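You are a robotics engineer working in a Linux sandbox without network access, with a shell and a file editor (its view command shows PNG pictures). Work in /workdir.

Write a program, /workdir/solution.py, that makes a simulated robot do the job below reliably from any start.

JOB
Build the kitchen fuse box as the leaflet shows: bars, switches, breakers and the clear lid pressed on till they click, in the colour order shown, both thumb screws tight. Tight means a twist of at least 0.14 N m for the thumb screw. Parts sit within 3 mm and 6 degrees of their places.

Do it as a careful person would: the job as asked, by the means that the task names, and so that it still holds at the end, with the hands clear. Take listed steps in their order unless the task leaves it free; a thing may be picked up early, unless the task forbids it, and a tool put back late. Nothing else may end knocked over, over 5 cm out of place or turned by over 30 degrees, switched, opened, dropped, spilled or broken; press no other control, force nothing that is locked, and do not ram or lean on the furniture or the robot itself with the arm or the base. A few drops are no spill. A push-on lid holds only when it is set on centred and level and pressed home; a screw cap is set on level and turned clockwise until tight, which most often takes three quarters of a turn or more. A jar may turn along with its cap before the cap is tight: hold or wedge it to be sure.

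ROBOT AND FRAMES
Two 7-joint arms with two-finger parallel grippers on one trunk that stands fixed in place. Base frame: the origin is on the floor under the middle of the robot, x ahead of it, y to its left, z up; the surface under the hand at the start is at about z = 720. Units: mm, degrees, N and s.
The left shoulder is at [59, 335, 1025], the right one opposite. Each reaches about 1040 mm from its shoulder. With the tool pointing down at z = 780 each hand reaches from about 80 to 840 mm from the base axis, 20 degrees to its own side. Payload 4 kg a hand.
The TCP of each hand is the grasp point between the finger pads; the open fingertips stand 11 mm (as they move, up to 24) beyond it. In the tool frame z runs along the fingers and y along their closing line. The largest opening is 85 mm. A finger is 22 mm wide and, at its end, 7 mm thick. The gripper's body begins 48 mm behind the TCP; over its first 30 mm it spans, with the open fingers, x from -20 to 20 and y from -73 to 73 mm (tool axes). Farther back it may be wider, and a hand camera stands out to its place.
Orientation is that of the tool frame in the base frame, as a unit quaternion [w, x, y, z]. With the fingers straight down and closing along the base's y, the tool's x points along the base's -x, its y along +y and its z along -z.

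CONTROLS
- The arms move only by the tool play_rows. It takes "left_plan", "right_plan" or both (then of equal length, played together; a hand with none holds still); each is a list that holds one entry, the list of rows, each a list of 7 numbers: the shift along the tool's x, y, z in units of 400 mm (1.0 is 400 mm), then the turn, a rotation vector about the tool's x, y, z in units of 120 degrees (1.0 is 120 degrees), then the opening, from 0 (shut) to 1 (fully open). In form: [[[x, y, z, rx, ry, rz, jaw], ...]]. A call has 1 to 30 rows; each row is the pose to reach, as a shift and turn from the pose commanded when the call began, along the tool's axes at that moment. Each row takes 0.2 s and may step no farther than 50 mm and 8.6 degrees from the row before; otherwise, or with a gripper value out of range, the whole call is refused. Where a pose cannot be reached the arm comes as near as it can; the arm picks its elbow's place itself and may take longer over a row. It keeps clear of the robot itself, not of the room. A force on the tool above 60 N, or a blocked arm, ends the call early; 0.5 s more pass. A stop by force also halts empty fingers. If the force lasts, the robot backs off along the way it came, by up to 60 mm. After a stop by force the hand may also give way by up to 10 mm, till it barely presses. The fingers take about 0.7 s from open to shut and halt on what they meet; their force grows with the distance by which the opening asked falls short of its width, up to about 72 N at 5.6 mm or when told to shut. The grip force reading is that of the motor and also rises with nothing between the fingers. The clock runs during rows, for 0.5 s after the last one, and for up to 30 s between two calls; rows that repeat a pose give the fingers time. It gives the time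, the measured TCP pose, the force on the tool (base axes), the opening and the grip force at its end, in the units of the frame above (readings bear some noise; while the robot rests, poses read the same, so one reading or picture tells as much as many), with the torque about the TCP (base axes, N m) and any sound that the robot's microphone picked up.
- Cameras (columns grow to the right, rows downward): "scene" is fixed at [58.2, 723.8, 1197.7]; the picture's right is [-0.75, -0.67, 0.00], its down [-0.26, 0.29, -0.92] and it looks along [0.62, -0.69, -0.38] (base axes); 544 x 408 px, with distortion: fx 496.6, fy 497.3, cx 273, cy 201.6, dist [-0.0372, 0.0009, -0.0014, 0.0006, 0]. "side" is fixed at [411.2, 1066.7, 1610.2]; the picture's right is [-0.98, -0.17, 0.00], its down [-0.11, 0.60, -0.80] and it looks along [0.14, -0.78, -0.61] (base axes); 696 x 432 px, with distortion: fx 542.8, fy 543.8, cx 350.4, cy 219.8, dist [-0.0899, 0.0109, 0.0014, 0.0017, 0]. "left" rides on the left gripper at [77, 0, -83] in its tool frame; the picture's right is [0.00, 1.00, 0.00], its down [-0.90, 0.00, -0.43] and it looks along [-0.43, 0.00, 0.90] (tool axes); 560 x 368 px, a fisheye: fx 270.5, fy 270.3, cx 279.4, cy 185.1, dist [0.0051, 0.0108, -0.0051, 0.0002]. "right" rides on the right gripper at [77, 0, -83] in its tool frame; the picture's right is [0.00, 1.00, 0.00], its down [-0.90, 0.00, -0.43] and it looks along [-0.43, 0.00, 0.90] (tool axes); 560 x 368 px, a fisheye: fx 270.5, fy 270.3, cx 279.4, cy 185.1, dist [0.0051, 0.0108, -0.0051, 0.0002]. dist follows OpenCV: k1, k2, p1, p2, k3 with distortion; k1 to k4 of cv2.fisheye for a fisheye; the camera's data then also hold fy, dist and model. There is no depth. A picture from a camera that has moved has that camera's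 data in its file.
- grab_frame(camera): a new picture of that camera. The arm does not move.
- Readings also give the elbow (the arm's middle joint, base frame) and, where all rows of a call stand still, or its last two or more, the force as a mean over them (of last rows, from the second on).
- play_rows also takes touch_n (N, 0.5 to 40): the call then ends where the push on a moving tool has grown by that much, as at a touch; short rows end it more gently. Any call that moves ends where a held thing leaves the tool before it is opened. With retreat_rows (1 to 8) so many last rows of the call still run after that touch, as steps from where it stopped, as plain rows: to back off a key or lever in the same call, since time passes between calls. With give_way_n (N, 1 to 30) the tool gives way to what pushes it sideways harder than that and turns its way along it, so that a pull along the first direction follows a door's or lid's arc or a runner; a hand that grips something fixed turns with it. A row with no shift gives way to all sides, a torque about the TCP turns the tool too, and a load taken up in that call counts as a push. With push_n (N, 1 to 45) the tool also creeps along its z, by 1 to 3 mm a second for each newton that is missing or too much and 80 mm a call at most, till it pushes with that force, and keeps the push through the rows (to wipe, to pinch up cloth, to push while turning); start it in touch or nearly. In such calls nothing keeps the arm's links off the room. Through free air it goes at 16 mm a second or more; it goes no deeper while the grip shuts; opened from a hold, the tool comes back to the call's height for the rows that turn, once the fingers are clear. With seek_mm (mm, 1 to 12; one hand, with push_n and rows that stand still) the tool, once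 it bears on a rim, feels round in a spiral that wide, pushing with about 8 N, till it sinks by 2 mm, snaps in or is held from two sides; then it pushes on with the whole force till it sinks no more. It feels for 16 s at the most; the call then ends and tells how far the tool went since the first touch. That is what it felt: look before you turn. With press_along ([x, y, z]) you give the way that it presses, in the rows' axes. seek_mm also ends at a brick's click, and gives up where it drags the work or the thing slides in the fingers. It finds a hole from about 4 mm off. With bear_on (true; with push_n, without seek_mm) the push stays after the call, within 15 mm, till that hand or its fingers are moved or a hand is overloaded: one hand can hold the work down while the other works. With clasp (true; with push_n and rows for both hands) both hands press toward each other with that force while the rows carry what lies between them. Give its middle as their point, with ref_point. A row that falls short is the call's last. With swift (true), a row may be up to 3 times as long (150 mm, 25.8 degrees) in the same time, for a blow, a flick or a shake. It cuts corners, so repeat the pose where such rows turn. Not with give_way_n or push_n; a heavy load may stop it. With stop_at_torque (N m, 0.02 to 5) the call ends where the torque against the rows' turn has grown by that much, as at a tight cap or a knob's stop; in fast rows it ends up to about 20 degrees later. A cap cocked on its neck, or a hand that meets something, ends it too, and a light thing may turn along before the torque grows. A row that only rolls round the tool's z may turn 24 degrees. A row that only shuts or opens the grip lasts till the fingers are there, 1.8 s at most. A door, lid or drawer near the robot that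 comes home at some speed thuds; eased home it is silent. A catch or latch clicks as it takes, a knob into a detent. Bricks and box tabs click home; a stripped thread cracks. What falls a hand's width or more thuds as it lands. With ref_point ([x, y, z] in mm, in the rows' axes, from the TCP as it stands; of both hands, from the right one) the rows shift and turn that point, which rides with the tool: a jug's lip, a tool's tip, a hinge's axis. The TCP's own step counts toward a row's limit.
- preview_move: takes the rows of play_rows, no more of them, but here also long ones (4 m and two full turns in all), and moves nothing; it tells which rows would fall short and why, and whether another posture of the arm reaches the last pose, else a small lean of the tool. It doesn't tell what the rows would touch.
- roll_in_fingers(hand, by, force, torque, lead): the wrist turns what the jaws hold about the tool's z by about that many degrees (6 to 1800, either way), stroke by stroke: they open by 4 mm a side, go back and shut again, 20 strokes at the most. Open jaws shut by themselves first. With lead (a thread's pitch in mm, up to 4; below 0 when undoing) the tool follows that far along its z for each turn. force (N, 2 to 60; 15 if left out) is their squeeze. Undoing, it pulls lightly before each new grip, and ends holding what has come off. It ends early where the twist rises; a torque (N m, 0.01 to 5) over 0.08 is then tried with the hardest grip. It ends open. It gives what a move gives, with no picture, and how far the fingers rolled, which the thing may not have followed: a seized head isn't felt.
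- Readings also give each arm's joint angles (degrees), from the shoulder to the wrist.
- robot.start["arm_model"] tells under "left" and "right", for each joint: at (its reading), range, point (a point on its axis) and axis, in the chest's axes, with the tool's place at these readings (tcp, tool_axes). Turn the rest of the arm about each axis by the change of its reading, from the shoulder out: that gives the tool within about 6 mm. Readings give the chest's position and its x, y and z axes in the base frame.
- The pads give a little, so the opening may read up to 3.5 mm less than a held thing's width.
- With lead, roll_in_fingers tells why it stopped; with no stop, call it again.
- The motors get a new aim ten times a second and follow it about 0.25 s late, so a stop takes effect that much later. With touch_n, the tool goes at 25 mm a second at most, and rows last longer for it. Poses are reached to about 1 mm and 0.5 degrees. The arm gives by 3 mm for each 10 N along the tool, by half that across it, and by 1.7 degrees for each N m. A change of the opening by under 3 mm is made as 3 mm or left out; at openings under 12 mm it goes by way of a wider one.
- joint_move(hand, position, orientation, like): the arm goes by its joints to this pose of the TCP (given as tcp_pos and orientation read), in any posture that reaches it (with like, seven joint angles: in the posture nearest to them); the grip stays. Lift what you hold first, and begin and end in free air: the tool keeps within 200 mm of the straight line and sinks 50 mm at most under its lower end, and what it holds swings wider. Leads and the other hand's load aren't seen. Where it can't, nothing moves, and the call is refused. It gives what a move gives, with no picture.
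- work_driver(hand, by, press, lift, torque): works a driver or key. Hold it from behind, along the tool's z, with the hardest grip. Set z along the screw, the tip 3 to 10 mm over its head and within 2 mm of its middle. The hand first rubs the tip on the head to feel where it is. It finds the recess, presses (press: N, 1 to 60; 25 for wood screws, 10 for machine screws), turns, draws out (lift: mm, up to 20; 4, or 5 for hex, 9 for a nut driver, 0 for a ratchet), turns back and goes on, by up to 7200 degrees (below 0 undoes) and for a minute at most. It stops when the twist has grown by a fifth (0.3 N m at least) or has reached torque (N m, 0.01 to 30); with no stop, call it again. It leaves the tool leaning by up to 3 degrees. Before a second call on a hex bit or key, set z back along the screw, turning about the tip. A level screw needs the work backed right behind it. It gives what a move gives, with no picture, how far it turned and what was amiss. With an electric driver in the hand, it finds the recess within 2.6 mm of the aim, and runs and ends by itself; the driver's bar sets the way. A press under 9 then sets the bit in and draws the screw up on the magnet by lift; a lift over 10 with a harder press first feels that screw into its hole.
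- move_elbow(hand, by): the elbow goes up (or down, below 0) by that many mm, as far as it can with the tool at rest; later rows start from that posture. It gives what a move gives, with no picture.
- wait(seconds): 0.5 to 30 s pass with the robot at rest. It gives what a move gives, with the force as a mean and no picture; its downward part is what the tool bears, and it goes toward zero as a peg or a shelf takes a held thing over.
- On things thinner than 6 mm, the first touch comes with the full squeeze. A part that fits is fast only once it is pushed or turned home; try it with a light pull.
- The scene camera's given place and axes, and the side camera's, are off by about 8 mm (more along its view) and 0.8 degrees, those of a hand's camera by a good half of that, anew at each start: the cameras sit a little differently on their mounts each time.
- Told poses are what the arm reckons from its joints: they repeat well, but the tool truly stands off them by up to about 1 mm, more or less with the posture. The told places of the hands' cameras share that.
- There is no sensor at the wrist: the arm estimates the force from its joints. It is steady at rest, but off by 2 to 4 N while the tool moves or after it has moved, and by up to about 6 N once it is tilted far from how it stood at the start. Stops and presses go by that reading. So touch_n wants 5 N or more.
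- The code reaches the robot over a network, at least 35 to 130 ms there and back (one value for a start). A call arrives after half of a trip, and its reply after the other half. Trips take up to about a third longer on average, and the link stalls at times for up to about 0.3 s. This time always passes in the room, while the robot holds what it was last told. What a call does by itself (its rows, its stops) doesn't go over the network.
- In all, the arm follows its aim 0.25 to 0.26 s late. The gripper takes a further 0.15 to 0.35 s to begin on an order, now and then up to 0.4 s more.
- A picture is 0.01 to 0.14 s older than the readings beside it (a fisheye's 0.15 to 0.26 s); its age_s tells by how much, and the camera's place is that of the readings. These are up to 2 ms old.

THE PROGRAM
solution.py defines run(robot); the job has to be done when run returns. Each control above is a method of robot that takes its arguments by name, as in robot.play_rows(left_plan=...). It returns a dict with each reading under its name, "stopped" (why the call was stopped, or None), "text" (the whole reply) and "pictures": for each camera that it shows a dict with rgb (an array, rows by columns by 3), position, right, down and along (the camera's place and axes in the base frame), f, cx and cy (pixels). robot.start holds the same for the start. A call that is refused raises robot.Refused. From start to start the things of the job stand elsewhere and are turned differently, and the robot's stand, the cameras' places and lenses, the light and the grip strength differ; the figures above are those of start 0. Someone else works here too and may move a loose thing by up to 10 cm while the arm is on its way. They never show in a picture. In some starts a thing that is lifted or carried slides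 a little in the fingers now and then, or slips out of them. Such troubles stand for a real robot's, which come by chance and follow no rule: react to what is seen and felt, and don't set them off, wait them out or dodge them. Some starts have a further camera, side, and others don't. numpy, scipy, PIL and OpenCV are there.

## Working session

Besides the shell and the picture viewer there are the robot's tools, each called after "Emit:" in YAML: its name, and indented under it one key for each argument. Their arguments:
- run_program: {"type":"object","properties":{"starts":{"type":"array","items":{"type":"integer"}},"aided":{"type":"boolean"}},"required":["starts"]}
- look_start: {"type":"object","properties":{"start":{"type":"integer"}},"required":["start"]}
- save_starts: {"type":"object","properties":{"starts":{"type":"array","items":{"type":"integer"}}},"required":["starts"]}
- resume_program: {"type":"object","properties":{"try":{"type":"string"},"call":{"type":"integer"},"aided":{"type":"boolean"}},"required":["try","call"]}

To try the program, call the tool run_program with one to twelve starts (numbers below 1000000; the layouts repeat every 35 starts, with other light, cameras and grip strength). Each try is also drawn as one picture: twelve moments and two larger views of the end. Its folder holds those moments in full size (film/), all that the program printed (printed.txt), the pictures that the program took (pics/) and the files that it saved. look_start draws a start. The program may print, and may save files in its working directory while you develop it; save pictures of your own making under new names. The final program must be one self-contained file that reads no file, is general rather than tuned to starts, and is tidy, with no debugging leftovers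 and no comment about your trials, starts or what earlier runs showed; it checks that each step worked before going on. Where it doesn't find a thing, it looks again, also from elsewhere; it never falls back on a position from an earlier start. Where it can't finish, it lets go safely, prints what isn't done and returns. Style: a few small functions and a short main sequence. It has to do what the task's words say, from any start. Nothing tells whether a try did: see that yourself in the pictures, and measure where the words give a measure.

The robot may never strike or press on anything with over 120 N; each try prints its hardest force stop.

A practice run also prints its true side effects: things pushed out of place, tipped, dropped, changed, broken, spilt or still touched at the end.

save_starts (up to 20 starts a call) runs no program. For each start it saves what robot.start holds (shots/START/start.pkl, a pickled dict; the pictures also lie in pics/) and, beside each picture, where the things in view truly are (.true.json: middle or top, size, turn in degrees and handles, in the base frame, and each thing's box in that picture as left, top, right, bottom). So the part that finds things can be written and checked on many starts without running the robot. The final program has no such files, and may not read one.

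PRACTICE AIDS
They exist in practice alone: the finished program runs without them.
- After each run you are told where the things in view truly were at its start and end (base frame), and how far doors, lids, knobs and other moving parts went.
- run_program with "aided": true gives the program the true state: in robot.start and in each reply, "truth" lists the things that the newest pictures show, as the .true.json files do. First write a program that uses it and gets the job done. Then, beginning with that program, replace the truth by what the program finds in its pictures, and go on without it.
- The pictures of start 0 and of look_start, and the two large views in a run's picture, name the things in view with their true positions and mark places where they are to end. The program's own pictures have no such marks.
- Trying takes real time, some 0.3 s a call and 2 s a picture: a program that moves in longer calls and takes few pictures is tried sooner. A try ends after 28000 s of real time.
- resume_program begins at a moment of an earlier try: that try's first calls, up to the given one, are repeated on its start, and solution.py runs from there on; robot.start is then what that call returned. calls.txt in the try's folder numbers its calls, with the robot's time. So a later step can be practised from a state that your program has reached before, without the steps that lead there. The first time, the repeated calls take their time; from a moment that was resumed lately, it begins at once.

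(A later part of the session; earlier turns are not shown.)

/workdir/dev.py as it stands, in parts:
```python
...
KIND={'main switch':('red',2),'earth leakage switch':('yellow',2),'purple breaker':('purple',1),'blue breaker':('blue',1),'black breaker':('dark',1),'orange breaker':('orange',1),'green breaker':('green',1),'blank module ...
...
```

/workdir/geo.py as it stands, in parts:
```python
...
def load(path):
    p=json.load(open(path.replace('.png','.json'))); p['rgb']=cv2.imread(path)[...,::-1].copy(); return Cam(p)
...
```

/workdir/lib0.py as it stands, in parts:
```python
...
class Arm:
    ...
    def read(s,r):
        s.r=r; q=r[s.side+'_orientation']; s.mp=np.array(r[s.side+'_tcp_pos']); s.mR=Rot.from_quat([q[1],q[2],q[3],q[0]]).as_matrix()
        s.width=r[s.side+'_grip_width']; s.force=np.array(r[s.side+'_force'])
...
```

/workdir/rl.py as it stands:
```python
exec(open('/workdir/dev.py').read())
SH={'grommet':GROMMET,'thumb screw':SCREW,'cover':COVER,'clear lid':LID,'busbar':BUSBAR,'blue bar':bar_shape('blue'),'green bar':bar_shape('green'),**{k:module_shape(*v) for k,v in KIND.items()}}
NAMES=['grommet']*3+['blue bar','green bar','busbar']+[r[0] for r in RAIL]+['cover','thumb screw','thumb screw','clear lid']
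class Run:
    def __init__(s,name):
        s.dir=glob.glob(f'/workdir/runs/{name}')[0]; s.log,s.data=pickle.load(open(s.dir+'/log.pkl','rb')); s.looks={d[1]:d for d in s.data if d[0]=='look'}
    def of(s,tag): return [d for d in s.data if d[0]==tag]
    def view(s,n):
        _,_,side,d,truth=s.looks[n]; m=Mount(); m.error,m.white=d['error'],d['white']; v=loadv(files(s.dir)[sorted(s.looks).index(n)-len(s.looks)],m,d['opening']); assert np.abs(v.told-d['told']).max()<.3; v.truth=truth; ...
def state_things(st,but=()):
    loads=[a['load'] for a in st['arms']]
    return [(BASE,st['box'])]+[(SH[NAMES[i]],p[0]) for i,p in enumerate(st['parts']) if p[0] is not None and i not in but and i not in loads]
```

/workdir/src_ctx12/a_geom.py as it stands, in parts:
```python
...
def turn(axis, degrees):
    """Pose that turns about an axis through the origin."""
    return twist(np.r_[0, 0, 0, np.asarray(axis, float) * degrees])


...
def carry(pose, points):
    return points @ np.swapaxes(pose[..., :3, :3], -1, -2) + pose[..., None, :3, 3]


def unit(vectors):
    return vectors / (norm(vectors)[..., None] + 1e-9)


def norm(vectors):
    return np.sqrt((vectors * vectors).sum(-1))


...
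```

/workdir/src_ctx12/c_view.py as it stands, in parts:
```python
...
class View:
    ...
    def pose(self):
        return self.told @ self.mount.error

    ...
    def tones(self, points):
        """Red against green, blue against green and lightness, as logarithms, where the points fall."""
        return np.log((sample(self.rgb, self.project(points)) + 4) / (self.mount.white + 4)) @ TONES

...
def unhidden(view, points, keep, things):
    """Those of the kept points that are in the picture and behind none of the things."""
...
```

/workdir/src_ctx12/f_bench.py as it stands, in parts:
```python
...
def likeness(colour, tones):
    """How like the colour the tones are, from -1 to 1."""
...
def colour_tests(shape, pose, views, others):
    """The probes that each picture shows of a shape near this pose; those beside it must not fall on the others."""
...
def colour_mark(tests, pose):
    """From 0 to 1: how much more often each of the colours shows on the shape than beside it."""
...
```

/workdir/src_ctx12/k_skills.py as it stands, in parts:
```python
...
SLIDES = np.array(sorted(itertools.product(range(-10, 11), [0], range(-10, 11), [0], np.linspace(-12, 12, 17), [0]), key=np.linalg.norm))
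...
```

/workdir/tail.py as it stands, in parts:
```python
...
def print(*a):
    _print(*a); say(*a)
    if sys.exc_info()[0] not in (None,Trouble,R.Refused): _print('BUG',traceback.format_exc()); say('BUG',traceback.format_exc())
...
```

```bash
cd /workdir && cat > t65.py <<'E'
exec(open('rl.py').read())
D=sum((pickle.load(open(f'v/slides{k}.pkl','rb')) for k in (0,1)),[]); D.sort(key=lambda d:d[:2])
size=norm(SLIDES*(1,1,1,1,.5,1))
k=float(sys.argv[1]); n=0
for run,call,name,m,g in D:
    g=unit(g*(1,0,1)); down=(SLIDES[:,:3]@g).clip(0)
    s2=norm(np.c_[SLIDES[:,:3]-(1-k)*down[:,None]*g,SLIDES[:,4]*.5])
    a=(m-0.03*size).argmax(); b=(m-0.03*s2).argmax()
    if norm((SLIDES[a]-SLIDES[b])*(1,1,1,1,.5,1))>2.5 or (len(sys.argv)>2 and size[a]>4):
        n+=1; print(run[2:3]+run[-3:],call,name[:10],'old',SLIDES[a,::2],'new',SLIDES[b,::2],'gain %.2f'%(m[b]-m[a]),'g',g[::2].round(1))
print(n,len(D))
E
OMP_NUM_THREADS=1 python3 t65.py 0.3 all | cut -c1-110 | tail -70
```

```text
8149 150 grommet old [-1.   1.  -1.5] new [-3.  4.  0.] gain 0.07 g [-0.3  1. ]
8149 212 grommet old [-1.  2. -3.] new [-3.   4.  -1.5] gain 0.03 g [-0.5  0.9]
8149 216 grommet old [0. 0. 0.] new [-2.   2.   1.5] gain 0.05 g [-0.5  0.8]
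8149 364 green bar old [-3.   3.   1.5] new [-3.   3.   1.5] gain 0.00 g [0.7 0.7]
8149 493 earth leak old [-2.   7.  -1.5] new [-2.   7.  -1.5] gain 0.00 g [-0.3  1. ]
8149 784 thumb scre old [-1.  0.  0.] new [-3.  2.  0.] gain 0.04 g [-0.9  0.5]
8150 207 grommet old [-1.   1.  -1.5] new [-3.  3.  0.] gain 0.04 g [-0.5  0.9]
8151 967 thumb scre old [0. 0. 0.] new [-3.  9.  0.] gain 0.16 g [-0.3  1. ]
8151 971 thumb scre old [0. 1. 0.] new [-1.   3.  -4.5] gain 0.06 g [-0.3  1. ]
8151 1250 clear lid old [-2. -5.  0.] new [-2. -5.  0.] gain 0.00 g [-0.3  1. ]
8152 130 grommet old [-1.   1.  -1.5] new [-3.   4.  -1.5] gain 0.06 g [-0.5  0.9]
8152 290 grommet old [ 0.   0.  -1.5] new [-2.   3.  -1.5] gain 0.08 g [-0.3  1. ]
8152 351 grommet old [0. 0. 0.] new [-2.   2.   1.5] gain 0.05 g [-0.7  0.7]
8152 786 purple bre old [ 0.   8.  -1.5] new [ 0.   8.  -1.5] gain 0.00 g [-0.  1.]
8152 898 green brea old [-1.  6.  0.] new [-1.  7.  0.] gain 0.03 g [0. 1.]
8152 1010 black brea old [-2.  4.  3.] new [-2.  4.  3.] gain 0.00 g [-0.3  1. ]
8153 127 grommet old [ 0.   1.  -1.5] new [-3.   5.  -1.5] gain 0.13 g [-0.3  1. ]
8153 159 grommet old [0. 0. 0.] new [-2.  3.  0.] gain 0.05 g [-0.3  1. ]
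8153 228 grommet old [0. 1. 0.] new [-1.   4.  -1.5] gain 0.05 g [-0.3  1. ]
8153 292 blue bar old [0. 1. 0.] new [-3.  6.  0.] gain 0.13 g [-0.7  0.7]
8153 489 purple bre old [0. 0. 0.] new [-2.  3.  0.] gain 0.07 g [-0.5  0.9]
8153 941 thumb scre old [0.  1.  1.5] new [-3.   5.   1.5] gain 0.10 g [-0.3  1. ]
8154 120 grommet old [ 0.   1.  -1.5] new [-2.   4.  -1.5] gain 0.08 g [-0.3  1. ]
8154 124 grommet old [0.  0.  1.5] new [-2.   3.   1.5] gain 0.04 g [-0.3  1. ]
8155 196 grommet old [ 0.   1.  -1.5] new [-3.  5.  0.] gain 0.09 g [-0.5  0.9]
8155 244 grommet old [0. 2. 3.] new [-2.   5.   1.5] gain 0.06 g [-0.9  0.5]
8155 270 grommet old [-1.  1.  0.] new [-3.  4.  0.] gain 0.06 g [-0.3  1. ]
8155 274 grommet old [0. 0. 0.] new [-2.  3.  0.] gain 0.05 g [-0.3  1. ]
8155 652 blank modu old [0. 0. 0.] new [-2.  3.  0.] gain 0.05 g [-0.5  0.9]
8155 828 thumb scre old [-1.   2.   1.5] new [-4.   6.   1.5] gain 0.09 g [-0.3  1. ]
9142 142 grommet old [0.  0.  1.5] new [-2.   3.   1.5] gain 0.05 g [-0.9  0.5]
9142 549 purple bre old [ 0.   6.  -1.5] new [ 0.   6.  -1.5] gain 0.00 g [0. 1.]
9143 123 grommet old [ 0.   0.  -1.5] new [-2.  2.  0.] gain 0.04 g [-0.5  0.9]
9143 219 grommet old [ 0. -1.  0.] new [-1.   3.  -1.5] gain 0.03 g [-0.3  1. ]
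9143 481 earth leak old [3. 8. 6.] new [3. 8. 6.] gain 0.00 g [0.5 0.9]
9143 863 cover old [ 1.   0.  -1.5] new [-1.  2.  0.] gain -0.01 g [-0.5  0.9]
9143 965 thumb scre old [ 0.   0.  -1.5] new [-2.   2.  -1.5] gain 0.02 g [-0.9  0.5]
9144 153 grommet old [0. 0. 0.] new [-2.  3.  0.] gain 0.05 g [-0.5  0.9]
9144 182 grommet old [ 0.   1.  -1.5] new [-2.  4.  0.] gain 0.05 g [-0.3  1. ]
9144 784 green brea old [0.  1.  1.5] new [-2.  3.  0.] gain 0.04 g [-0.5  0.9]
9144 923 cover old [ 0.   2.  -4.5] new [-2.  5. -3.] gain 0.02 g [-0.5  0.9]
9156 124 grommet old [ 0.   3.  -1.5] new [-2.  5.  0.] gain 0.05 g [-0.3  1. ]
9156 567 purple bre old [-2.  5.  3.] new [-2.  5.  3.] gain 0.00 g [-0.3  1. ]
9156 971 thumb scre old [0.  0.  1.5] new [-3.   4.   1.5] gain 0.07 g [-0.3  1. ]
9157 120 grommet old [ 0.   0.  -1.5] new [-2.  3.  0.] gain 0.08 g [-0.3  1. ]
9157 158 grommet old [0. 0. 0.] new [-3.   4.   1.5] gain 0.11 g [-0.9  0.5]
9157 182 grommet old [-2.   4.  -1.5] new [-4.   7.  -1.5] gain 0.05 g [-0.5  0.9]
9157 214 grommet old [0. 0. 0.] new [-2.  3.  0.] gain 0.06 g [-0.3  1. ]
9157 218 grommet old [ 0.  4. -3.] new [-2.   7.  -1.5] gain 0.05 g [-0.3  1. ]
9157 538 blue break old [ 0.  4. -3.] new [-1.   5.  -1.5] gain 0.01 g [-0.3  1. ]
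9157 591 black brea old [1.  1.  1.5] new [-3.  6.  3.] gain 0.12 g [-0.3  1. ]
9157 595 black brea old [0. 0. 0.] new [-2.  3.  0.] gain 0.05 g [-0.2  1. ]
9158 128 grommet old [ 0.   0.  -1.5] new [-3.   4.  -1.5] gain 0.09 g [-0.5  0.9]
9158 313 blue bar old [-1.   2.  -4.5] new [-2.  3.  0.] gain -0.01 g [-0.5  0.9]
9158 1074 thumb scre old [0. 0. 0.] new [-2.   3.  -1.5] gain 0.05 g [-0.5  0.9]
9158 1108 thumb scre old [ 1.   0.  -1.5] new [-2.   5.   1.5] gain 0.05 g [-0.7  0.7]
9159 639 black brea old [0.  3.  1.5] new [ 2.   0.  -1.5] gain -0.03 g [0.9 0.5]
9159 1227 black brea old [ 0.  -5.  -1.5] new [ 0.  -5.  -1.5] gain 0.00 g [-0.3  1. ]
9160 121 grommet old [0. 0. 0.] new [-2.  3.  0.] gain 0.07 g [-0.3  1. ]
9160 145 grommet old [ 0.   1.  -1.5] new [-2.  3.  0.] gain 0.05 g [-0.5  0.9]
9160 881 thumb scre old [-3. -2.  0.] new [-1.   7.   1.5] gain 0.02 g [-0.2  1. ]
9161 124 grommet old [0. 0. 0.] new [-3.  4.  0.] gain 0.09 g [-0.3  1. ]
9161 272 grommet old [0. 0. 0.] new [-2.  3.  0.] gain 0.06 g [-0.5  0.8]
9162 182 grommet old [ 0.   2.  -1.5] new [-2.  4.  0.] gain 0.03 g [-0.5  0.9]
9162 724 cover old [1. 1. 0.] new [1. 4. 0.] gain 0.07 g [-0.5  0.9]
9164 189 grommet old [ 0.   1.  -1.5] new [-2.  4.  0.] gain 0.07 g [-0.3  1. ]
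9164 193 grommet old [0. 1. 0.] new [-2.  4.  0.] gain 0.04 g [-0.3  1. ]
9165 152 grommet old [ 0.   2.  -1.5] new [-2.  4.  0.] gain 0.03 g [-0.5  0.9]
9165 805 thumb scre old [0. 0. 0.] new [-2.  3.  0.] gain 0.06 g [-0.3  1. ]
93 1271
```

```bash
cd /workdir && cat > t66.py <<'E'
exec(open('rl.py').read())
def share(view,shape,pose,colour):
    points=carry(pose,shape.face)
    facing=(shape.face_colour==colour)&((unit(view.pose[:3,3]-points)@pose[:3,:3]*shape.face_out).sum(1)>0.2)
    seen=unhidden(view,points,facing,[(shape,pose)])
    return (likeness(colour,view.tones(points[seen]))>0).mean() if len(seen) else np.nan,len(seen)
out=[]
for d in sorted(glob.glob('runs/02[589]_*'))[int(sys.argv[1])::2]:
    r=Run(d.split('/')[1])
    for _,n,name,h0,h1,grip in r.of('load'):
        if name not in KIND or 'blank' in name: continue
        try: v=r.view(n)
        except Exception: continue
        shape=SH[name]; pose=v.tool@h1; c=KIND[name][0]
        ms=[colour_mark(colour_tests(shape,p,[v],[]),p) for p in (pose,pose@turn(Z,180))]
        out.append((d[5:],n,name,round(grip),pose[2,2],share(v,shape,pose,c),share(v,shape,pose@turn(Z,180),c),ms))
pickle.dump(out,open(f'v/faces{sys.argv[1]}.pkl','wb')); print(len(out))
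E
export OMP_NUM_THREADS=1; (timeout 560 python3 t66.py 0 & timeout 560 python3 t66.py 1; wait) 2>&1 | tail -5
cat > t67.py <<'E'
import pickle,numpy as np
D=sum((pickle.load(open(f'v/faces{k}.pkl','rb')) for k in (0,1)),[]); D.sort(key=lambda d:d[:2])
U=[d for d in D if d[4]>.9]; print(len(D),len(U))
for name in sorted({d[2] for d in U}):
    A=np.array([[d[5][0],d[6][0],d[5][0]-d[6][0],d[5][1],d[7][0],d[7][0]-d[7][1]] for d in U if d[2]==name]); print(name[:8],len(A),np.nanpercentile(A,[0,5,50,100],axis=0).T.round(2).tolist())
for d in U:
    if not(d[5][0]-d[6][0]>.3) or d[7][0]-d[7][1]<.1: print(d[0],d[1],d[2][:8],d[3],np.round(d[5],2),np.round(d[6],2),np.round(d[7],2))
E
python3 t67.py | cut -c1-220
```

```text
236
265
501 492
black br 148 [[0.0, 0.0, 0.81, 1.0], [0.0, 0.06, 0.56, 0.81], [-0.33, -0.12, 0.19, 0.5], [2.0, 14.0, 16.0, 18.0], [0.03, 0.11, 0.46, 0.65], [-0.04, -0.02, 0.2, 0.43]]
blue bre 57 [[0.69, 0.81, 0.81, 0.88], [0.31, 0.38, 0.44, 0.61], [0.22, 0.25, 0.38, 0.5], [16.0, 16.0, 16.0, 18.0], [0.26, 0.31, 0.49, 0.65], [0.17, 0.19, 0.26, 0.4]]
earth le 63 [[0.44, 0.53, 0.81, 1.0], [0.0, 0.26, 0.5, 0.83], [-0.37, 0.03, 0.28, 1.0], [2.0, 30.0, 32.0, 32.0], [0.05, 0.07, 0.49, 0.67], [-0.51, -0.01, 0.31, 0.48]]
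green br 57 [[0.57, 0.57, 0.64, 0.88], [0.38, 0.38, 0.44, 0.61], [0.07, 0.1, 0.21, 0.5], [14.0, 14.0, 16.0, 18.0], [0.2, 0.34, 0.46, 0.72], [0.1, 0.18, 0.3, 0.44]]
main swi 56 [[0.83, 0.83, 0.83, 0.88], [0.57, 0.61, 0.64, 0.69], [0.17, 0.19, 0.19, 0.26], [42.0, 42.0, 42.0, 42.0], [0.2, 0.26, 0.41, 0.72], [0.04, 0.05, 0.13, 0.34]]
orange b 53 [[0.12, 0.56, 0.75, 0.81], [0.19, 0.29, 0.4, 0.5], [-0.25, 0.14, 0.33, 0.62], [14.0, 14.0, 15.0, 16.0], [0.32, 0.37, 0.48, 0.6], [-0.04, 0.2, 0.35, 0.57]]
purple b 58 [[0.71, 0.77, 0.81, 0.94], [0.38, 0.38, 0.38, 0.8], [-0.02, 0.28, 0.44, 0.5], [14.0, 16.0, 16.0, 18.0], [0.28, 0.36, 0.53, 0.82], [0.16, 0.18, 0.3, 0.4]]
025_start113 377 main swi 36 [ 0.86 42.  ] [ 0.64 42.  ] [0.28 0.24]
025_start113 381 main swi 36 [ 0.86 42.  ] [ 0.64 42.  ] [0.39 0.31]
025_start113 417 earth le 45 [1. 2.] [0. 2.] [0.05 0.04]
025_start113 492 blue bre 45 [ 0.81 16.  ] [ 0.56 16.  ] [0.32 0.11]
025_start113 680 black br 45 [ 0.81 16.  ] [ 0.56 16.  ] [0.43 0.27]
025_start113 684 black br 45 [ 0.81 16.  ] [ 0.62 16.  ] [0.47 0.23]
025_start113 707 orange b 45 [ 0.64 14.  ] [ 0.5 14. ] [0.44 0.08]
025_start113 711 orange b 45 [ 0.79 14.  ] [ 0.5 14. ] [0.48 0.09]
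025_start113 732 green br 45 [ 0.71 14.  ] [ 0.5 14. ] [0.5 0.1]
025_start113 736 green br 45 [ 0.71 14.  ] [ 0.5 14. ] [0.48 0.1 ]
025_start128 386 main swi 36 [ 0.86 42.  ] [ 0.67 42.  ] [0.3  0.15]
025_start128 390 main swi 36 [ 0.86 42.  ] [ 0.69 42.  ] [0.3  0.14]
025_start128 489 black br 45 [ 0.75 16.  ] [ 0.56 16.  ] [0.46 0.31]
025_start128 493 black br 45 [ 0.75 16.  ] [ 0.69 16.  ] [0.33 0.17]
025_start128 515 black br 45 [ 0.75 16.  ] [ 0.56 16.  ] [0.48 0.34]
025_start128 519 black br 45 [ 0.75 16.  ] [ 0.69 16.  ] [0.26 0.18]
025_start128 565 green br 45 [ 0.62 16.  ] [ 0.38 16.  ] [0.42 0.21]
025_start128 569 green br 45 [ 0.62 16.  ] [ 0.44 16.  ] [0.46 0.23]
025_start137 478 main swi 36 [ 0.86 42.  ] [ 0.67 42.  ] [0.38 0.26]
025_start137 482 main swi 36 [ 0.86 42.  ] [ 0.67 42.  ] [0.33 0.18]
025_start137 584 black br 45 [ 0.81 16.  ] [ 0.56 16.  ] [0.49 0.27]
025_start137 588 black br 45 [ 0.81 16.  ] [ 0.56 16.  ] [0.5  0.28]
025_start137 609 black br 45 [ 0.81 16.  ] [ 0.62 16.  ] [0.48 0.29]
025_start137 613 black br 45 [ 0.81 16.  ] [ 0.62 16.  ] [0.53 0.33]
025_start137 685 green br 45 [ 0.64 14.  ] [ 0.5 14. ] [0.37 0.13]
025_start137 689 green br 45 [ 0.64 14.  ] [ 0.5 14. ] [0.45 0.13]
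025_start138 367 main swi 36 [ 0.83 42.  ] [ 0.62 42.  ] [0.26 0.15]
025_start138 371 main swi 36 [ 0.83 42.  ] [ 0.62 42.  ] [0.28 0.18]
025_start138 409 earth le 45 [ 0.66 32.  ] [ 0.47 32.  ] [0.46 0.03]
025_start138 429 earth le 45 [ 0.84 32.  ] [ 0.59 32.  ] [0.56 0.11]
025_start138 433 earth le 45 [ 0.88 32.  ] [ 0.59 32.  ] [0.58 0.16]
025_start138 514 black br 45 [ 0.94 16.  ] [ 0.75 16.  ] [0.55 0.42]
025_start138 518 black br 45 [ 0.88 16.  ] [ 0.62 16.  ] [0.56 0.38]
025_start138 539 black br 45 [ 0.88 16.  ] [ 0.62 16.  ] [0.51 0.31]
025_start138 543 black br 45 [ 0.94 16.  ] [ 0.81 16.  ] [0.54 0.42]
025_start138 589 green br 45 [ 0.69 16.  ] [ 0.44 16.  ] [0.48 0.11]
025_start138 593 green br 45 [ 0.69 16.  ] [ 0.44 16.  ] [0.48 0.11]
028_start140 468 main swi 36 [ 0.83 42.  ] [ 0.64 42.  ] [0.38 0.25]
028_start140 472 main swi 36 [ 0.83 42.  ] [ 0.64 42.  ] [0.54 0.34]
028_start140 494 earth le 45 [ 0.75 32.  ] [ 0.47 32.  ] [0.54 0.21]
028_start140 498 earth le 45 [ 0.75 32.  ] [ 0.47 32.  ] [0.42 0.15]
028_start140 578 black br 45 [ 0.81 16.  ] [ 0.56 16.  ] [0.43 0.28]
028_start140 582 black br 45 [ 0.81 16.  ] [ 0.56 16.  ] [0.56 0.34]
028_start140 605 black br 45 [ 0.81 16.  ] [ 0.56 16.  ] [0.44 0.2 ]
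028_start140 609 black br 45 [ 0.81 16.  ] [ 0.56 16.  ] [0.48 0.15]
028_start140 658 green br 45 [ 0.67 15.  ] [ 0.47 15.  ] [0.4  0.12]
028_start140 662 green br 45 [ 0.69 16.  ] [ 0.44 16.  ] [0.45 0.12]
028_start141 399 main swi 36 [ 0.83 42.  ] [ 0.64 42.  ] [0.39 0.18]
028_start141 403 main swi 36 [ 0.86 42.  ] [ 0.64 42.  ] [0.45 0.23]
028_start141 429 earth le 45 [ 0.77 30.  ] [ 0.57 30.  ] [0.47 0.09]
028_start141 433 earth le 45 [ 0.8 30. ] [ 0.57 30.  ] [0.43 0.07]
028_start141 561 black br 45 [ 0.81 16.  ] [ 0.62 16.  ] [0.33 0.24]
028_start141 584 orange b 45 [ 0.71 14.  ] [ 0.43 14.  ] [0.46 0.07]
028_start141 588 orange b 45 [ 0.71 14.  ] [ 0.43 14.  ] [0.4  0.08]
028_start145 401 main swi 36 [ 0.86 42.  ] [ 0.67 42.  ] [0.47 0.37]
028_start145 405 main swi 36 [ 0.86 42.  ] [ 0.67 42.  ] [0.62 0.45]
028_start145 503 black br 45 [ 0.81 16.  ] [ 0.62 16.  ] [0.54 0.37]
028_start145 507 black br 45 [ 0.81 16.  ] [ 0.56 16.  ] [0.44 0.19]
028_start145 532 black br 45 [ 0.81 16.  ] [ 0.62 16.  ] [0.38 0.18]
028_start145 578 green br 45 [ 0.62 16.  ] [ 0.38 16.  ] [0.47 0.19]
028_start145 582 green br 45 [ 0.62 16.  ] [ 0.38 16.  ] [0.57 0.23]
028_start146 422 main swi 36 [ 0.83 42.  ] [ 0.57 42.  ] [0.35 0.1 ]
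028_start146 426 main swi 36 [ 0.83 42.  ] [ 0.57 42.  ] [0.47 0.15]
028_start146 450 earth le 45 [ 0.81 32.  ] [ 0.53 32.  ] [0.49 0.13]
028_start146 454 earth le 45 [ 0.81 32.  ] [ 0.53 32.  ] [0.45 0.19]
028_start146 504 blue bre 45 [ 0.81 16.  ] [ 0.56 16.  ] [0.32 0.09]
028_start146 508 blue bre 45 [ 0.81 16.  ] [ 0.56 16.  ] [0.53 0.17]
028_start146 531 black br 45 [ 0.93 14.  ] [ 0.79 14.  ] [0.48 0.18]
028_start146 535 black br 45 [ 0.93 14.  ] [ 0.79 14.  ] [0.51 0.18]
028_start146 558 black br 45 [ 0.79 14.  ] [ 0.5 14. ] [0.36 0.04]
028_start146 562 black br 45 [ 0.79 14.  ] [ 0.57 14.  ] [0.19 0.  ]
028_start146 589 orange b 45 [ 0.57 14.  ] [ 0.43 14.  ] [0.5  0.11]
028_start146 610 green br 45 [ 0.64 14.  ] [ 0.5 14. ] [0.42 0.12]
028_start146 614 green br 45 [ 0.57 14.  ] [ 0.5 14. ] [0.42 0.12]
028_start147 369 main swi 36 [ 0.83 42.  ] [ 0.62 42.  ] [0.27 0.16]
028_start147 373 main swi 36 [ 0.83 42.  ] [ 0.62 42.  ] [0.26 0.16]
028_start147 395 earth le 45 [ 0.75 32.  ] [ 0.47 32.  ] [0.54 0.28]
028_start147 473 black br 45 [ 0.94 16.  ] [ 0.69 16.  ] [0.58 0.38]
028_start147 477 black br 45 [ 1. 16.] [ 0.75 16.  ] [0.58 0.41]
028_start147 498 black br 45 [ 0.88 16.  ] [ 0.69 16.  ] [0.58 0.39]
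028_start147 502 black br 45 [ 0.94 16.  ] [ 0.69 16.  ] [0.6  0.39]
028_start147 523 orange b 45 [ 0.62 16.  ] [ 0.38 16.  ] [0.58 0.26]
028_start147 527 orange b 45 [ 0.62 16.  ] [ 0.38 16.  ] [0.55 0.26]
028_start147 549 green br 45 [ 0.62 16.  ] [ 0.38 16.  ] [0.53 0.24]
028_start147 553 green br 45 [ 0.62 16.  ] [ 0.38 16.  ] [0.49 0.25]
028_start149 435 main swi 36 [ 0.86 42.  ] [ 0.62 42.  ] [0.68 0.45]
028_start149 439 main swi 36 [ 0.86 42.  ] [ 0.62 42.  ] [0.72 0.49]
028_start149 473 earth le 45 [1. 2.] [0. 2.] [ 0.05 -0.  ]
028_start149 624 black br 45 [ 0.81 16.  ] [ 0.69 16.  ] [0.52 0.18]
028_start149 628 black br 45 [ 0.81 16.  ] [ 0.69 16.  ] [0.42 0.09]
028_start149 674 green br 45 [ 0.69 16.  ] [ 0.44 16.  ] [0.49 0.11]
028_start149 678 green br 45 [ 0.69 16.  ] [ 0.44 16.  ] [0.55 0.13]
028_start150 457 main swi 36 [ 0.83 42.  ] [ 0.64 42.  ] [0.27 0.23]
028_start150 461 main swi 36 [ 0.83 42.  ] [ 0.64 42.  ] [0.39 0.31]
028_start150 484 earth le 45 [ 0.78 32.  ] [ 0.56 32.  ] [0.39 0.07]
028_start150 488 earth le 45 [ 0.81 32.  ] [ 0.56 32.  ] [0.42 0.08]
028_start150 539 blue bre 45 [ 0.81 16.  ] [ 0.56 16.  ] [0.26 0.09]
028_start150 543 blue bre 45 [ 0.81 16.  ] [ 0.56 16.  ] [0.51 0.14]
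028_start150 591 black br 45 [ 0.81 16.  ] [ 0.56 16.  ] [0.45 0.25]
028_start150 595 black br 45 [ 0.81 16.  ] [ 0.62 16.  ] [0.55 0.25]
028_start150 617 orange b 45 [ 0.64 14.  ] [ 0.43 14.  ] [0.32 0.11]
028_start150 621 orange b 45 [ 0.57 14.  ] [ 0.36 14.  ] [0.42 0.09]
028_start150 642 green br 45 [ 0.64 14.  ] [ 0.5 14. ] [0.37 0.1 ]
028_start150 646 green br 45 [ 0.57 14.  ] [ 0.5 14. ] [0.43 0.11]
028_start151 404 main swi 36 [ 0.88 42.  ] [ 0.62 42.  ] [0.29 0.24]
028_start151 408 main swi 36 [ 0.88 42.  ] [ 0.62 42.  ] [0.44 0.34]
028_start151 552 blue bre 45 [ 0.81 16.  ] [ 0.56 16.  ] [0.35 0.1 ]
028_start151 556 blue bre 45 [ 0.81 16.  ] [ 0.56 16.  ] [0.5  0.21]
028_start151 585 black br 45 [ 0.81 16.  ] [ 0.62 16.  ] [0.54 0.26]
028_start151 606 black br 45 [ 0.81 16.  ] [ 0.56 16.  ] [0.5 0.3]
028_start151 610 black br 45 [ 0.81 16.  ] [ 0.62 16.  ] [0.52 0.3 ]
028_start151 633 orange b 45 [ 0.79 14.  ] [ 0.5 14. ] [0.51 0.07]
028_start151 637 orange b 45 [ 0.79 14.  ] [ 0.5 14. ] [0.51 0.08]
028_start151 658 green br 45 [ 0.64 14.  ] [ 0.43 14.  ] [0.42 0.08]
028_start151 662 green br 45 [ 0.57 14.  ] [ 0.43 14.  ] [0.41 0.09]
028_start152 652 main swi 36 [ 0.86 42.  ] [ 0.67 42.  ] [0.38 0.21]
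028_start152 656 main swi 36 [ 0.86 42.  ] [ 0.67 42.  ] [0.45 0.26]
028_start152 690 purple b 18 [ 0.94 18.  ] [ 0.78 18.  ] [0.82 0.61]
028_start152 743 earth le 45 [ 0.83 30.  ] [ 0.57 30.  ] [0.65 0.23]
028_start152 898 green br 45 [ 0.62 16.  ] [ 0.38 16.  ] [0.2  0.09]
028_start152 961 black br 45 [0.5 2. ] [0. 2.] [ 0.03 -0.  ]
028_start152 1010 black br 45 [ 0.81 16.  ] [ 0.56 16.  ] [0.52 0.24]
028_start152 1014 black br 45 [ 0.81 16.  ] [ 0.56 16.  ] [0.55 0.23]
028_start152 1060 green br 45 [ 0.62 16.  ] [ 0.38 16.  ] [0.47 0.22]
028_start152 1064 green br 45 [ 0.62 16.  ] [ 0.38 16.  ] [0.46 0.21]
028_start153 431 main swi 36 [ 0.83 42.  ] [ 0.63 41.  ] [0.56 0.22]
028_start153 435 main swi 36 [ 0.83 42.  ] [ 0.63 41.  ] [0.44 0.14]
028_start153 460 earth le 45 [ 0.83 30.  ] [ 0.57 30.  ] [0.42 0.06]
028_start153 464 earth le 45 [ 0.83 30.  ] [ 0.57 30.  ] [0.27 0.06]
028_start153 489 purple b 45 [ 0.71 14.  ] [ 0.5 14. ] [0.43 0.15]
028_start153 493 purple b 45 [ 0.79 14.  ] [ 0.5 14. ] [0.5  0.14]
028_start153 541 black br 45 [ 0.81 16.  ] [ 0.56 16.  ] [0.29 0.05]
028_start153 568 black br 45 [ 0.81 16.  ] [ 0.62 16.  ] [0.37 0.24]
028_start153 586 black br 45 [ 0.81 16.  ] [ 0.62 16.  ] [0.43 0.28]
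028_start153 590 black br 45 [ 0.81 16.  ] [ 0.69 16.  ] [0.27 0.14]
028_start153 643 green br 18 [ 0.72 18.  ] [ 0.61 18.  ] [0.72 0.56]
028_start154 296 blue bre 18 [ 0.83 18.  ] [ 0.61 18.  ] [0.62 0.44]
028_start154 468 main swi 36 [ 0.83 42.  ] [ 0.64 42.  ] [0.31 0.24]
028_start154 472 main swi 36 [ 0.83 42.  ] [ 0.64 42.  ] [0.32 0.27]
028_start154 568 earth le 45 [ 0.81 32.  ] [ 0.53 32.  ] [0.5  0.24]
028_start154 648 black br 45 [ 0.81 16.  ] [ 0.56 16.  ] [0.51 0.32]
028_start154 652 black br 45 [ 0.81 16.  ] [ 0.56 16.  ] [0.52 0.32]
028_start154 673 black br 45 [ 0.81 16.  ] [ 0.62 16.  ] [0.47 0.32]
028_start154 677 black br 45 [ 0.81 16.  ] [ 0.62 16.  ] [0.54 0.33]
028_start154 700 orange b 45 [ 0.71 14.  ] [ 0.43 14.  ] [0.42 0.1 ]
028_start154 704 orange b 45 [ 0.71 14.  ] [ 0.43 14.  ] [0.47 0.11]
028_start154 725 green br 45 [ 0.71 14.  ] [ 0.5 14. ] [0.46 0.12]
028_start154 729 green br 45 [ 0.71 14.  ] [ 0.5 14. ] [0.46 0.14]
028_start155 443 main swi 36 [ 0.86 42.  ] [ 0.64 42.  ] [0.49 0.37]
028_start155 447 main swi 36 [ 0.83 42.  ] [ 0.62 42.  ] [0.6  0.42]
028_start155 468 earth le 45 [ 0.75 32.  ] [ 0.47 32.  ] [0.54 0.23]
028_start155 472 earth le 45 [ 0.75 32.  ] [ 0.47 32.  ] [0.46 0.18]
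028_start155 547 black br 45 [ 0.75 16.  ] [ 0.5 16. ] [0.49 0.23]
028_start155 551 black br 45 [ 0.62 16.  ] [ 0.44 16.  ] [0.53 0.24]
028_start155 573 black br 45 [ 0.62 16.  ] [ 0.44 16.  ] [0.37 0.22]
028_start155 577 black br 45 [ 0.69 16.  ] [ 0.44 16.  ] [0.5  0.21]
028_start155 598 orange b 45 [ 0.64 14.  ] [ 0.36 14.  ] [0.54 0.1 ]
028_start155 602 orange b 45 [ 0.64 14.  ] [ 0.43 14.  ] [0.57 0.11]
028_start155 623 green br 45 [ 0.64 14.  ] [ 0.5 14. ] [0.51 0.12]
028_start155 627 green br 45 [ 0.64 14.  ] [ 0.5 14. ] [0.56 0.15]
029_start142 497 main swi 36 [ 0.83 42.  ] [ 0.64 42.  ] [0.31 0.24]
029_start142 501 main swi 36 [ 0.83 42.  ] [ 0.64 42.  ] [0.55 0.41]
029_start142 522 earth le 45 [ 0.81 32.  ] [ 0.53 32.  ] [0.56 0.23]
029_start142 526 earth le 45 [ 0.81 32.  ] [ 0.53 32.  ] [0.45 0.19]
029_start142 602 black br 45 [ 0.81 16.  ] [ 0.56 16.  ] [0.44 0.16]
029_start142 652 orange b 45 [ 0.56 16.  ] [ 0.38 16.  ] [0.47 0.16]
029_start142 695 green br 45 [ 0.62 16.  ] [ 0.38 16.  ] [0.34 0.16]
029_start142 699 green br 45 [ 0.62 16.  ] [ 0.38 16.  ] [0.42 0.17]
029_start143 417 main swi 36 [ 0.83 42.  ] [ 0.64 42.  ] [0.32 0.19]
029_start143 421 main swi 36 [ 0.83 42.  ] [ 0.64 42.  ] [0.25 0.16]
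029_start143 505 earth le 45 [ 0.75 32.  ] [ 0.5 32. ] [0.47 0.17]
029_start143 509 earth le 45 [ 0.75 32.  ] [ 0.47 32.  ] [0.41 0.15]
029_start143 608 black br 45 [ 0.81 16.  ] [ 0.56 16.  ] [0.42 0.25]
029_start143 612 black br 45 [ 0.81 16.  ] [ 0.62 16.  ] [0.53 0.32]
029_start143 633 black br 45 [ 0.81 16.  ] [ 0.62 16.  ] [0.47 0.27]
029_start143 637 black br 45 [ 0.81 16.  ] [ 0.62 16.  ] [0.57 0.31]
029_start143 658 orange b 45 [ 0.56 16.  ] [ 0.31 16.  ] [0.39 0.19]
029_start143 662 orange b 45 [ 0.56 16.  ] [ 0.31 16.  ] [0.48 0.21]
029_start143 683 green br 45 [ 0.62 16.  ] [ 0.38 16.  ] [0.36 0.18]
029_start143 687 green br 45 [ 0.62 16.  ] [ 0.38 16.  ] [0.47 0.24]
029_start144 483 main swi 36 [ 0.83 42.  ] [ 0.64 42.  ] [0.45 0.34]
029_start144 487 main swi 36 [ 0.83 42.  ] [ 0.64 42.  ] [0.63 0.46]
029_start144 527 earth le 45 [ 0.47 30.  ] [ 0.83 30.  ] [0.05 0.57]
029_start144 531 earth le 45 [ 0.53 30.  ] [ 0.83 30.  ] [0.06 0.51]
029_start144 606 blue bre 45 [ 0.81 16.  ] [ 0.56 16.  ] [0.5  0.24]
029_start144 633 black br 45 [ 0.75 16.  ] [ 0.5 16. ] [0.45 0.15]
029_start144 637 black br 45 [ 0.75 16.  ] [ 0.5 16. ] [0.53 0.17]
029_start144 658 black br 45 [ 0.81 16.  ] [ 0.56 16.  ] [0.49 0.15]
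029_start144 662 black br 45 [ 0.81 16.  ] [ 0.62 16.  ] [0.49 0.23]
029_start144 710 green br 45 [ 0.64 14.  ] [ 0.43 14.  ] [0.42 0.08]
029_start144 714 green br 45 [ 0.57 14.  ] [ 0.5 14. ] [0.48 0.07]
029_start144 784 green br 45 [ 0.69 16.  ] [ 0.44 16.  ] [0.52 0.18]
029_start144 816 green br 45 [ 0.64 14.  ] [ 0.4 15. ] [0.38 0.06]
029_start144 820 green br 45 [ 0.64 14.  ] [ 0.47 15.  ] [0.5  0.06]
029_start156 514 main swi 36 [ 0.83 42.  ] [ 0.64 42.  ] [0.55 0.29]
029_start156 518 main swi 36 [ 0.83 42.  ] [ 0.64 42.  ] [0.46 0.17]
029_start156 542 earth le 45 [ 0.81 32.  ] [ 0.56 32.  ] [0.51 0.14]
029_start156 546 earth le 45 [ 0.81 32.  ] [ 0.53 32.  ] [0.49 0.13]
029_start156 596 blue bre 45 [ 0.81 16.  ] [ 0.56 16.  ] [0.32 0.09]
029_start156 600 blue bre 45 [ 0.81 16.  ] [ 0.56 16.  ] [0.53 0.19]
029_start156 623 black br 45 [ 0.79 14.  ] [ 0.71 14.  ] [0.54 0.19]
029_start156 627 black br 45 [ 0.86 14.  ] [ 0.71 14.  ] [0.48 0.16]
029_start156 650 black br 45 [ 0.79 14.  ] [ 0.5 14. ] [0.32 0.  ]
029_start156 654 black br 45 [ 0.79 14.  ] [ 0.57 14.  ] [0.25 0.  ]
029_start156 677 orange b 45 [ 0.62 16.  ] [ 0.38 16.  ] [0.44 0.12]
029_start156 681 orange b 45 [ 0.62 16.  ] [ 0.38 16.  ] [0.5  0.12]
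029_start156 702 green br 45 [ 0.64 14.  ] [ 0.5 14. ] [0.43 0.14]
029_start156 706 green br 45 [ 0.64 14.  ] [ 0.5 14. ] [0.49 0.14]
029_start157 417 main swi 36 [ 0.83 42.  ] [ 0.64 42.  ] [0.49 0.39]
029_start157 421 main swi 36 [ 0.83 42.  ] [ 0.64 42.  ] [0.7  0.52]
029_start157 481 earth le 45 [ 0.44 32.  ] [ 0.38 32.  ] [0.44 0.34]
029_start157 485 earth le 45 [ 0.44 32.  ] [ 0.38 32.  ] [0.34 0.26]
029_start157 570 black br 45 [ 0.62 16.  ] [ 0.44 16.  ] [0.51 0.22]
029_start157 595 black br 45 [ 0.69 16.  ] [ 0.44 16.  ] [0.53 0.17]
029_start158 356 purple b 18 [ 0.78 18.  ] [ 0.8 15. ] [0.66 0.49]
029_start158 372 orange b 45 [ 0.12 16.  ] [ 0.38 16.  ] [0.37 0.41]
029_start158 485 main swi 36 [ 0.86 42.  ] [ 0.64 42.  ] [0.4  0.35]
029_start158 489 main swi 36 [ 0.86 42.  ] [ 0.67 42.  ] [0.47 0.39]
029_start158 615 black br 45 [ 0.75 16.  ] [ 0.56 16.  ] [0.5  0.32]
029_start158 619 black br 45 [ 0.81 16.  ] [ 0.62 16.  ] [0.56 0.27]
029_start158 641 orange b 45 [ 0.56 16.  ] [ 0.31 16.  ] [0.47 0.25]
029_start158 666 green br 45 [ 0.62 16.  ] [ 0.38 16.  ] [0.55 0.26]
029_start158 670 green br 45 [ 0.62 16.  ] [ 0.38 16.  ] [0.6  0.31]
029_start159 504 main swi 36 [ 0.86 42.  ] [ 0.69 42.  ] [0.35 0.28]
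029_start159 508 main swi 36 [ 0.86 42.  ] [ 0.67 42.  ] [0.41 0.26]
029_start159 639 black br 45 [1. 2.] [0.5 2. ] [0.05 0.02]
029_start159 664 black br 45 [ 0.69 16.  ] [ 0.5 16. ] [0.5  0.23]
029_start159 810 black br 45 [ 0. 16.] [ 0. 16.] [0.34 0.35]
029_start159 830 black br 45 [ 0. 16.] [ 0.12 16.  ] [0.12 0.03]
029_start159 834 black br 45 [ 0. 16.] [ 0.12 16.  ] [0.14 0.11]
029_start159 845 black br 45 [ 0. 16.] [ 0.06 16.  ] [0.18 0.21]
029_start159 892 black br 45 [ 0. 16.] [ 0.12 16.  ] [0.11 0.06]
029_start159 896 black br 45 [ 0. 16.] [ 0.12 16.  ] [0.11 0.07]
029_start159 907 black br 45 [ 0. 16.] [ 0.06 16.  ] [0.16 0.19]
029_start159 956 black br 45 [ 0. 16.] [ 0.12 16.  ] [0.11 0.06]
029_start159 960 black br 45 [ 0. 16.] [ 0.12 16.  ] [0.12 0.1 ]
029_start159 971 black br 45 [ 0. 16.] [ 0.06 16.  ] [0.17 0.21]
029_start159 1020 black br 45 [ 0. 16.] [ 0.12 16.  ] [0.12 0.04]
029_start159 1024 black br 45 [ 0. 16.] [ 0.12 16.  ] [0.13 0.09]
029_start159 1035 black br 45 [ 0. 16.] [ 0.06 16.  ] [0.15 0.18]
029_start159 1084 black br 45 [ 0. 16.] [ 0.12 16.  ] [0.11 0.06]
029_start159 1088 black br 45 [ 0. 16.] [ 0.12 16.  ] [0.12 0.09]
029_start159 1099 black br 45 [ 0. 16.] [ 0.06 16.  ] [0.17 0.19]
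029_start159 1148 black br 45 [ 0. 16.] [ 0.12 16.  ] [0.09 0.04]
029_start159 1152 black br 45 [ 0. 16.] [ 0.12 16.  ] [0.11 0.07]
029_start159 1163 black br 45 [ 0. 16.] [ 0.06 16.  ] [0.17 0.2 ]
029_start159 1212 black br 45 [ 0. 16.] [ 0.06 16.  ] [0.1  0.01]
029_start159 1216 black br 45 [ 0. 16.] [ 0.12 16.  ] [0.11 0.03]
029_start159 1227 black br 45 [ 0. 16.] [ 0.06 16.  ] [0.17 0.17]
029_start159 1276 black br 45 [ 0. 16.] [ 0.12 16.  ] [0.1  0.05]
029_start159 1280 black br 45 [ 0. 16.] [ 0.12 16.  ] [0.12 0.1 ]
029_start159 1291 black br 45 [ 0. 16.] [ 0.06 16.  ] [0.16 0.19]
029_start159 1339 black br 45 [ 0. 16.] [ 0.12 16.  ] [0.1  0.04]
029_start159 1343 black br 45 [ 0. 16.] [ 0.12 16.  ] [0.11 0.07]
029_start159 1354 black br 45 [ 0. 16.] [ 0.06 16.  ] [0.14 0.17]
029_start159 1403 black br 45 [ 0. 16.] [ 0.12 16.  ] [0.11 0.07]
029_start159 1407 black br 45 [ 0. 16.] [ 0.12 16.  ] [0.12 0.08]
029_start159 1418 black br 45 [ 0. 16.] [ 0.06 16.  ] [0.16 0.19]
029_start160 420 main swi 36 [ 0.86 42.  ] [ 0.67 42.  ] [0.42 0.27]
029_start160 424 main swi 36 [ 0.86 42.  ] [ 0.67 42.  ] [0.43 0.27]
029_start160 458 earth le 45 [ 0.53 32.  ] [ 0.38 32.  ] [0.43 0.33]
029_start160 462 earth le 45 [ 0.53 32.  ] [ 0.56 32.  ] [0.2  0.22]
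029_start160 546 black br 45 [ 0.81 16.  ] [ 0.56 16.  ] [0.5  0.33]
029_start160 550 black br 45 [ 0.88 16.  ] [ 0.62 16.  ] [0.5  0.38]
029_start160 571 black br 45 [ 0.81 16.  ] [ 0.56 16.  ] [0.46 0.32]
029_start160 575 black br 45 [ 0.81 16.  ] [ 0.62 16.  ] [0.5  0.43]
029_start160 602 orange b 45 [ 0.62 16.  ] [ 0.5 16. ] [0.46 0.17]
029_start160 623 green br 45 [ 0.69 16.  ] [ 0.44 16.  ] [0.5  0.17]
029_start160 627 green br 45 [ 0.62 16.  ] [ 0.44 16.  ] [0.47 0.17]
029_start161 461 main swi 36 [ 0.83 42.  ] [ 0.57 42.  ] [0.35 0.15]
029_start161 465 main swi 36 [ 0.83 42.  ] [ 0.62 42.  ] [0.44 0.2 ]
029_start161 488 earth le 45 [ 0.81 32.  ] [ 0.56 32.  ] [0.47 0.15]
029_start161 492 earth le 45 [ 0.81 32.  ] [ 0.56 32.  ] [0.5  0.14]
029_start161 566 black br 45 [ 0.64 14.  ] [ 0.43 14.  ] [0.33 0.01]
029_start161 570 black br 45 [ 0.71 14.  ] [ 0.43 14.  ] [ 0.17 -0.  ]
029_start161 593 black br 45 [ 0.93 15.  ] [ 0.8 15. ] [0.44 0.18]
029_start161 597 black br 45 [ 0.93 14.  ] [ 0.79 14.  ] [0.46 0.1 ]
029_start161 643 green br 45 [ 0.62 16.  ] [ 0.44 16.  ] [0.34 0.12]
029_start161 647 green br 45 [ 0.6 15. ] [ 0.47 15.  ] [0.43 0.12]
029_start162 294 black br 18 [ 0.22 18.  ] [0.56 9.  ] [0.35 0.24]
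029_start162 409 main swi 36 [ 0.86 42.  ] [ 0.67 42.  ] [0.34 0.29]
029_start162 413 main swi 36 [ 0.86 42.  ] [ 0.67 42.  ] [0.43 0.33]
029_start162 453 earth le 45 [ 0.56 32.  ] [ 0.53 32.  ] [0.4  0.36]
029_start162 457 earth le 45 [ 0.56 32.  ] [ 0.47 32.  ] [0.29 0.31]
029_start162 540 black br 45 [ 0.81 16.  ] [ 0.62 16.  ] [0.36 0.13]
029_start162 563 black br 45 [ 0.81 16.  ] [ 0.62 16.  ] [0.48 0.31]
029_start162 567 black br 45 [ 0.81 16.  ] [ 0.62 16.  ] [0.52 0.37]
029_start162 595 orange b 45 [ 0.79 14.  ] [ 0.5 14. ] [0.36 0.16]
029_start162 616 green br 45 [ 0.71 14.  ] [ 0.5 14. ] [0.4  0.15]
029_start162 620 green br 45 [ 0.71 14.  ] [ 0.5 14. ] [0.39 0.15]
029_start164 417 main swi 36 [ 0.88 42.  ] [ 0.64 42.  ] [0.36 0.26]
029_start164 421 main swi 36 [ 0.86 42.  ] [ 0.64 42.  ] [0.43 0.35]
029_start164 445 earth le 45 [ 0.78 32.  ] [ 0.56 32.  ] [0.43 0.1 ]
029_start164 449 earth le 45 [ 0.81 32.  ] [ 0.56 32.  ] [0.5  0.15]
029_start164 529 black br 45 [ 0.81 16.  ] [ 0.56 16.  ] [0.46 0.22]
029_start164 533 black br 45 [ 0.81 16.  ] [ 0.56 16.  ] [0.52 0.26]
029_start164 558 black br 45 [ 0.81 16.  ] [ 0.62 16.  ] [0.53 0.27]
029_start164 604 green br 45 [ 0.71 14.  ] [ 0.5 14. ] [0.43 0.12]
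029_start164 608 green br 45 [ 0.64 14.  ] [ 0.5 14. ] [0.47 0.12]
029_start165 403 main swi 36 [ 0.83 42.  ] [ 0.64 42.  ] [0.2  0.14]
029_start165 407 main swi 36 [ 0.83 42.  ] [ 0.64 42.  ] [0.43 0.27]
029_start165 433 earth le 45 [ 0.78 32.  ] [ 0.56 32.  ] [0.55 0.17]
029_start165 437 earth le 45 [ 0.81 32.  ] [ 0.56 32.  ] [0.52 0.2 ]
029_start165 516 black br 45 [ 0.81 16.  ] [ 0.56 16.  ] [0.51 0.3 ]
029_start165 546 black br 45 [ 0.88 16.  ] [ 0.75 16.  ] [0.58 0.38]
029_start165 567 orange b 45 [ 0.56 16.  ] [ 0.38 16.  ] [0.41 0.1 ]
029_start165 571 orange b 45 [ 0.62 16.  ] [ 0.38 16.  ] [0.45 0.11]
029_start165 592 green br 45 [ 0.6 15. ] [ 0.47 15.  ] [0.3  0.13]
029_start165 596 green br 45 [ 0.6 15. ] [ 0.47 15.  ] [0.44 0.12]
```

```bash
cd /workdir && grep -n "earth leak" runs/029_start144/dev.txt | cut -c1-200 | head -12; sed -n '1,30p' dev.py | cut -c1-200; ls t5[5-8].py t6[01].py | xargs -I{} sh -c 'echo {}; head -4 {} | cut -c1-220'
```

```text
23:      earth leakage switch [ 522.1 -397.   749.9] up[ 0.  1. -0.] yaw41 0.66
170:[497 t891 r1217] search earth leakage switch [ 522.1 -397.   749.9] up[ 0.  1. -0.] yaw41
172:[509 t912 r1238] HOP earth leakage switch [ 523.3 -396.5  749.9] up[-0.  1. -0.] yaw137 left w45 lean 45>45 cost 6.5 to [706.7 -36.3 776.1] up [0. 0. 1.]
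174:[517 t934 r1254]   sight earth leakage switch [ 0.  -0.   1.1 -0.1 -0.1  0.3] [0.33, 0.28] 
184:[541 t976 r1311] FITTED earth leakage switch
import os,glob,json,pickle,sys,time
import numpy as np, cv2
def source(): return ''.join(open(f).read() for f in sorted(glob.glob('/workdir/'+os.environ.get('SRC','src')+'/*.py')))
exec(compile(source(),'all_src','exec'),globals())
open('/workdir/v/all_src.py','w').write(source())
def files(run): return [f for f in sorted(glob.glob(f'{run}/pics/*.png'),key=lambda f:int(f.split('/')[-1].split('_')[0])) if '/000_' not in f]
def loadv(f,mount=None,opening=85.2):
    p=json.load(open(f.replace('.png','.json'))); p['rgb']=cv2.imread(f)[...,::-1].copy()
    v=View(p,mount or Mount(),opening); v.name=f; return v
def rundir(s): return glob.glob(f'/workdir/runs/00[6-9]_start{s}')[0]
def truth(s):
    th={}
    for f in glob.glob(f'/workdir/shots/{s}/pics/*.true.json'):
        for t in json.load(open(f))['things']: th[(t['name'],tuple(t['centre']))]=t
    return list(th.values())
def y0of(s): return [t for t in truth(s) if t['name']=='busbar'][0]['centre'][1]-20
def survey(s,cal=True):
    M={k:Mount() for k in('left','right')}
    if cal:
        for k,e in pickle.load(open('/workdir/v/mounts.pkl','rb'))[s].items(): M[k].error=e
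    return [loadv(f,M['left' if 'left' in f else 'right']) for f in files(rundir(s))],M
def overlay(v,items,others=(),crop=None,scale=3,size=None,dots=True,pad=8):
    pts=[]
    for k,(s,T) in enumerate(items):
        keep=seen_edges(v,s,T,[i for j,i in enumerate(items) if j!=k]+list(others))
        P=carry(T,s.edge[keep]); A=s.edge_along[keep]@T[:3,:3].T
        pts.append(np.stack([v.project(P-.5*A),v.project(P+.5*A)],1))
    pts=np.vstack(pts)
    if crop is None:
        q=pts.reshape(-1,2) if len(pts) else np.array([[0,0],[560,368]])
t55.py
exec(open('t50.py').read().split("if __name__")[0])
lid=closures()[-1]; g=lid.grips[0]
low=carry(g.tools,np.array([[11,0,fingertip(53)],[-11,0,fingertip(53)]]))[...,2].min(1)
lean=np.degrees(np.arccos(-g.tools[:,2,2].clip(-1,1))).round()
t56.py
exec(open('rl.py').read())
r=Run('028_start145'); ns=[n for n in sorted(r.looks) if 975<n<1000][:4]; print(ns)
ims=[r.view(n).rgb.astype(np.uint8) for n in ns]
cv2.imwrite('v/a.png',cv2.cvtColor(np.vstack([np.hstack(ims[:2]),np.hstack(ims[2:4])]),cv2.COLOR_RGB2BGR))
t57.py
exec(open('rl.py').read())
for d in sorted(glob.glob('runs/028_*')):
    r=Run(d.split('/')[1]); st=r.of('state')[-1][3]; box=st['box']; o=d[-3:]
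    def stat(v,P):
t58.py
import glob,re,pickle,numpy as np
for f in sorted(glob.glob('runs/02[0-9]*/dev.txt')):
    L=open(f).read().split('\n')
    hits=[(int(re.match(r'\[(\d+)',l).group(1)),l.split('the ')[1][:14]) for l in L if 'slipped out' in l]
t60.py
exec(open('t59.py').read().split('if __name__')[0])
r=Run('029_start144')
ns=[d[1] for d in r.of('sight') if d[2]==7]; ls=[d[1] for d in r.of('load') if 'earth' in d[2]]
print(ns,ls)
t61.py
exec(open('t59.py').read().split('if __name__')[0])
r=Run('029_start144')
ls=[d[1] for d in r.of('load') if 'green br' in d[2]]; print(ls)
sheet([loadpic(r,ls[1]),loadpic(r,ls[2]),loadpic(r,ls[-1])],3)
```

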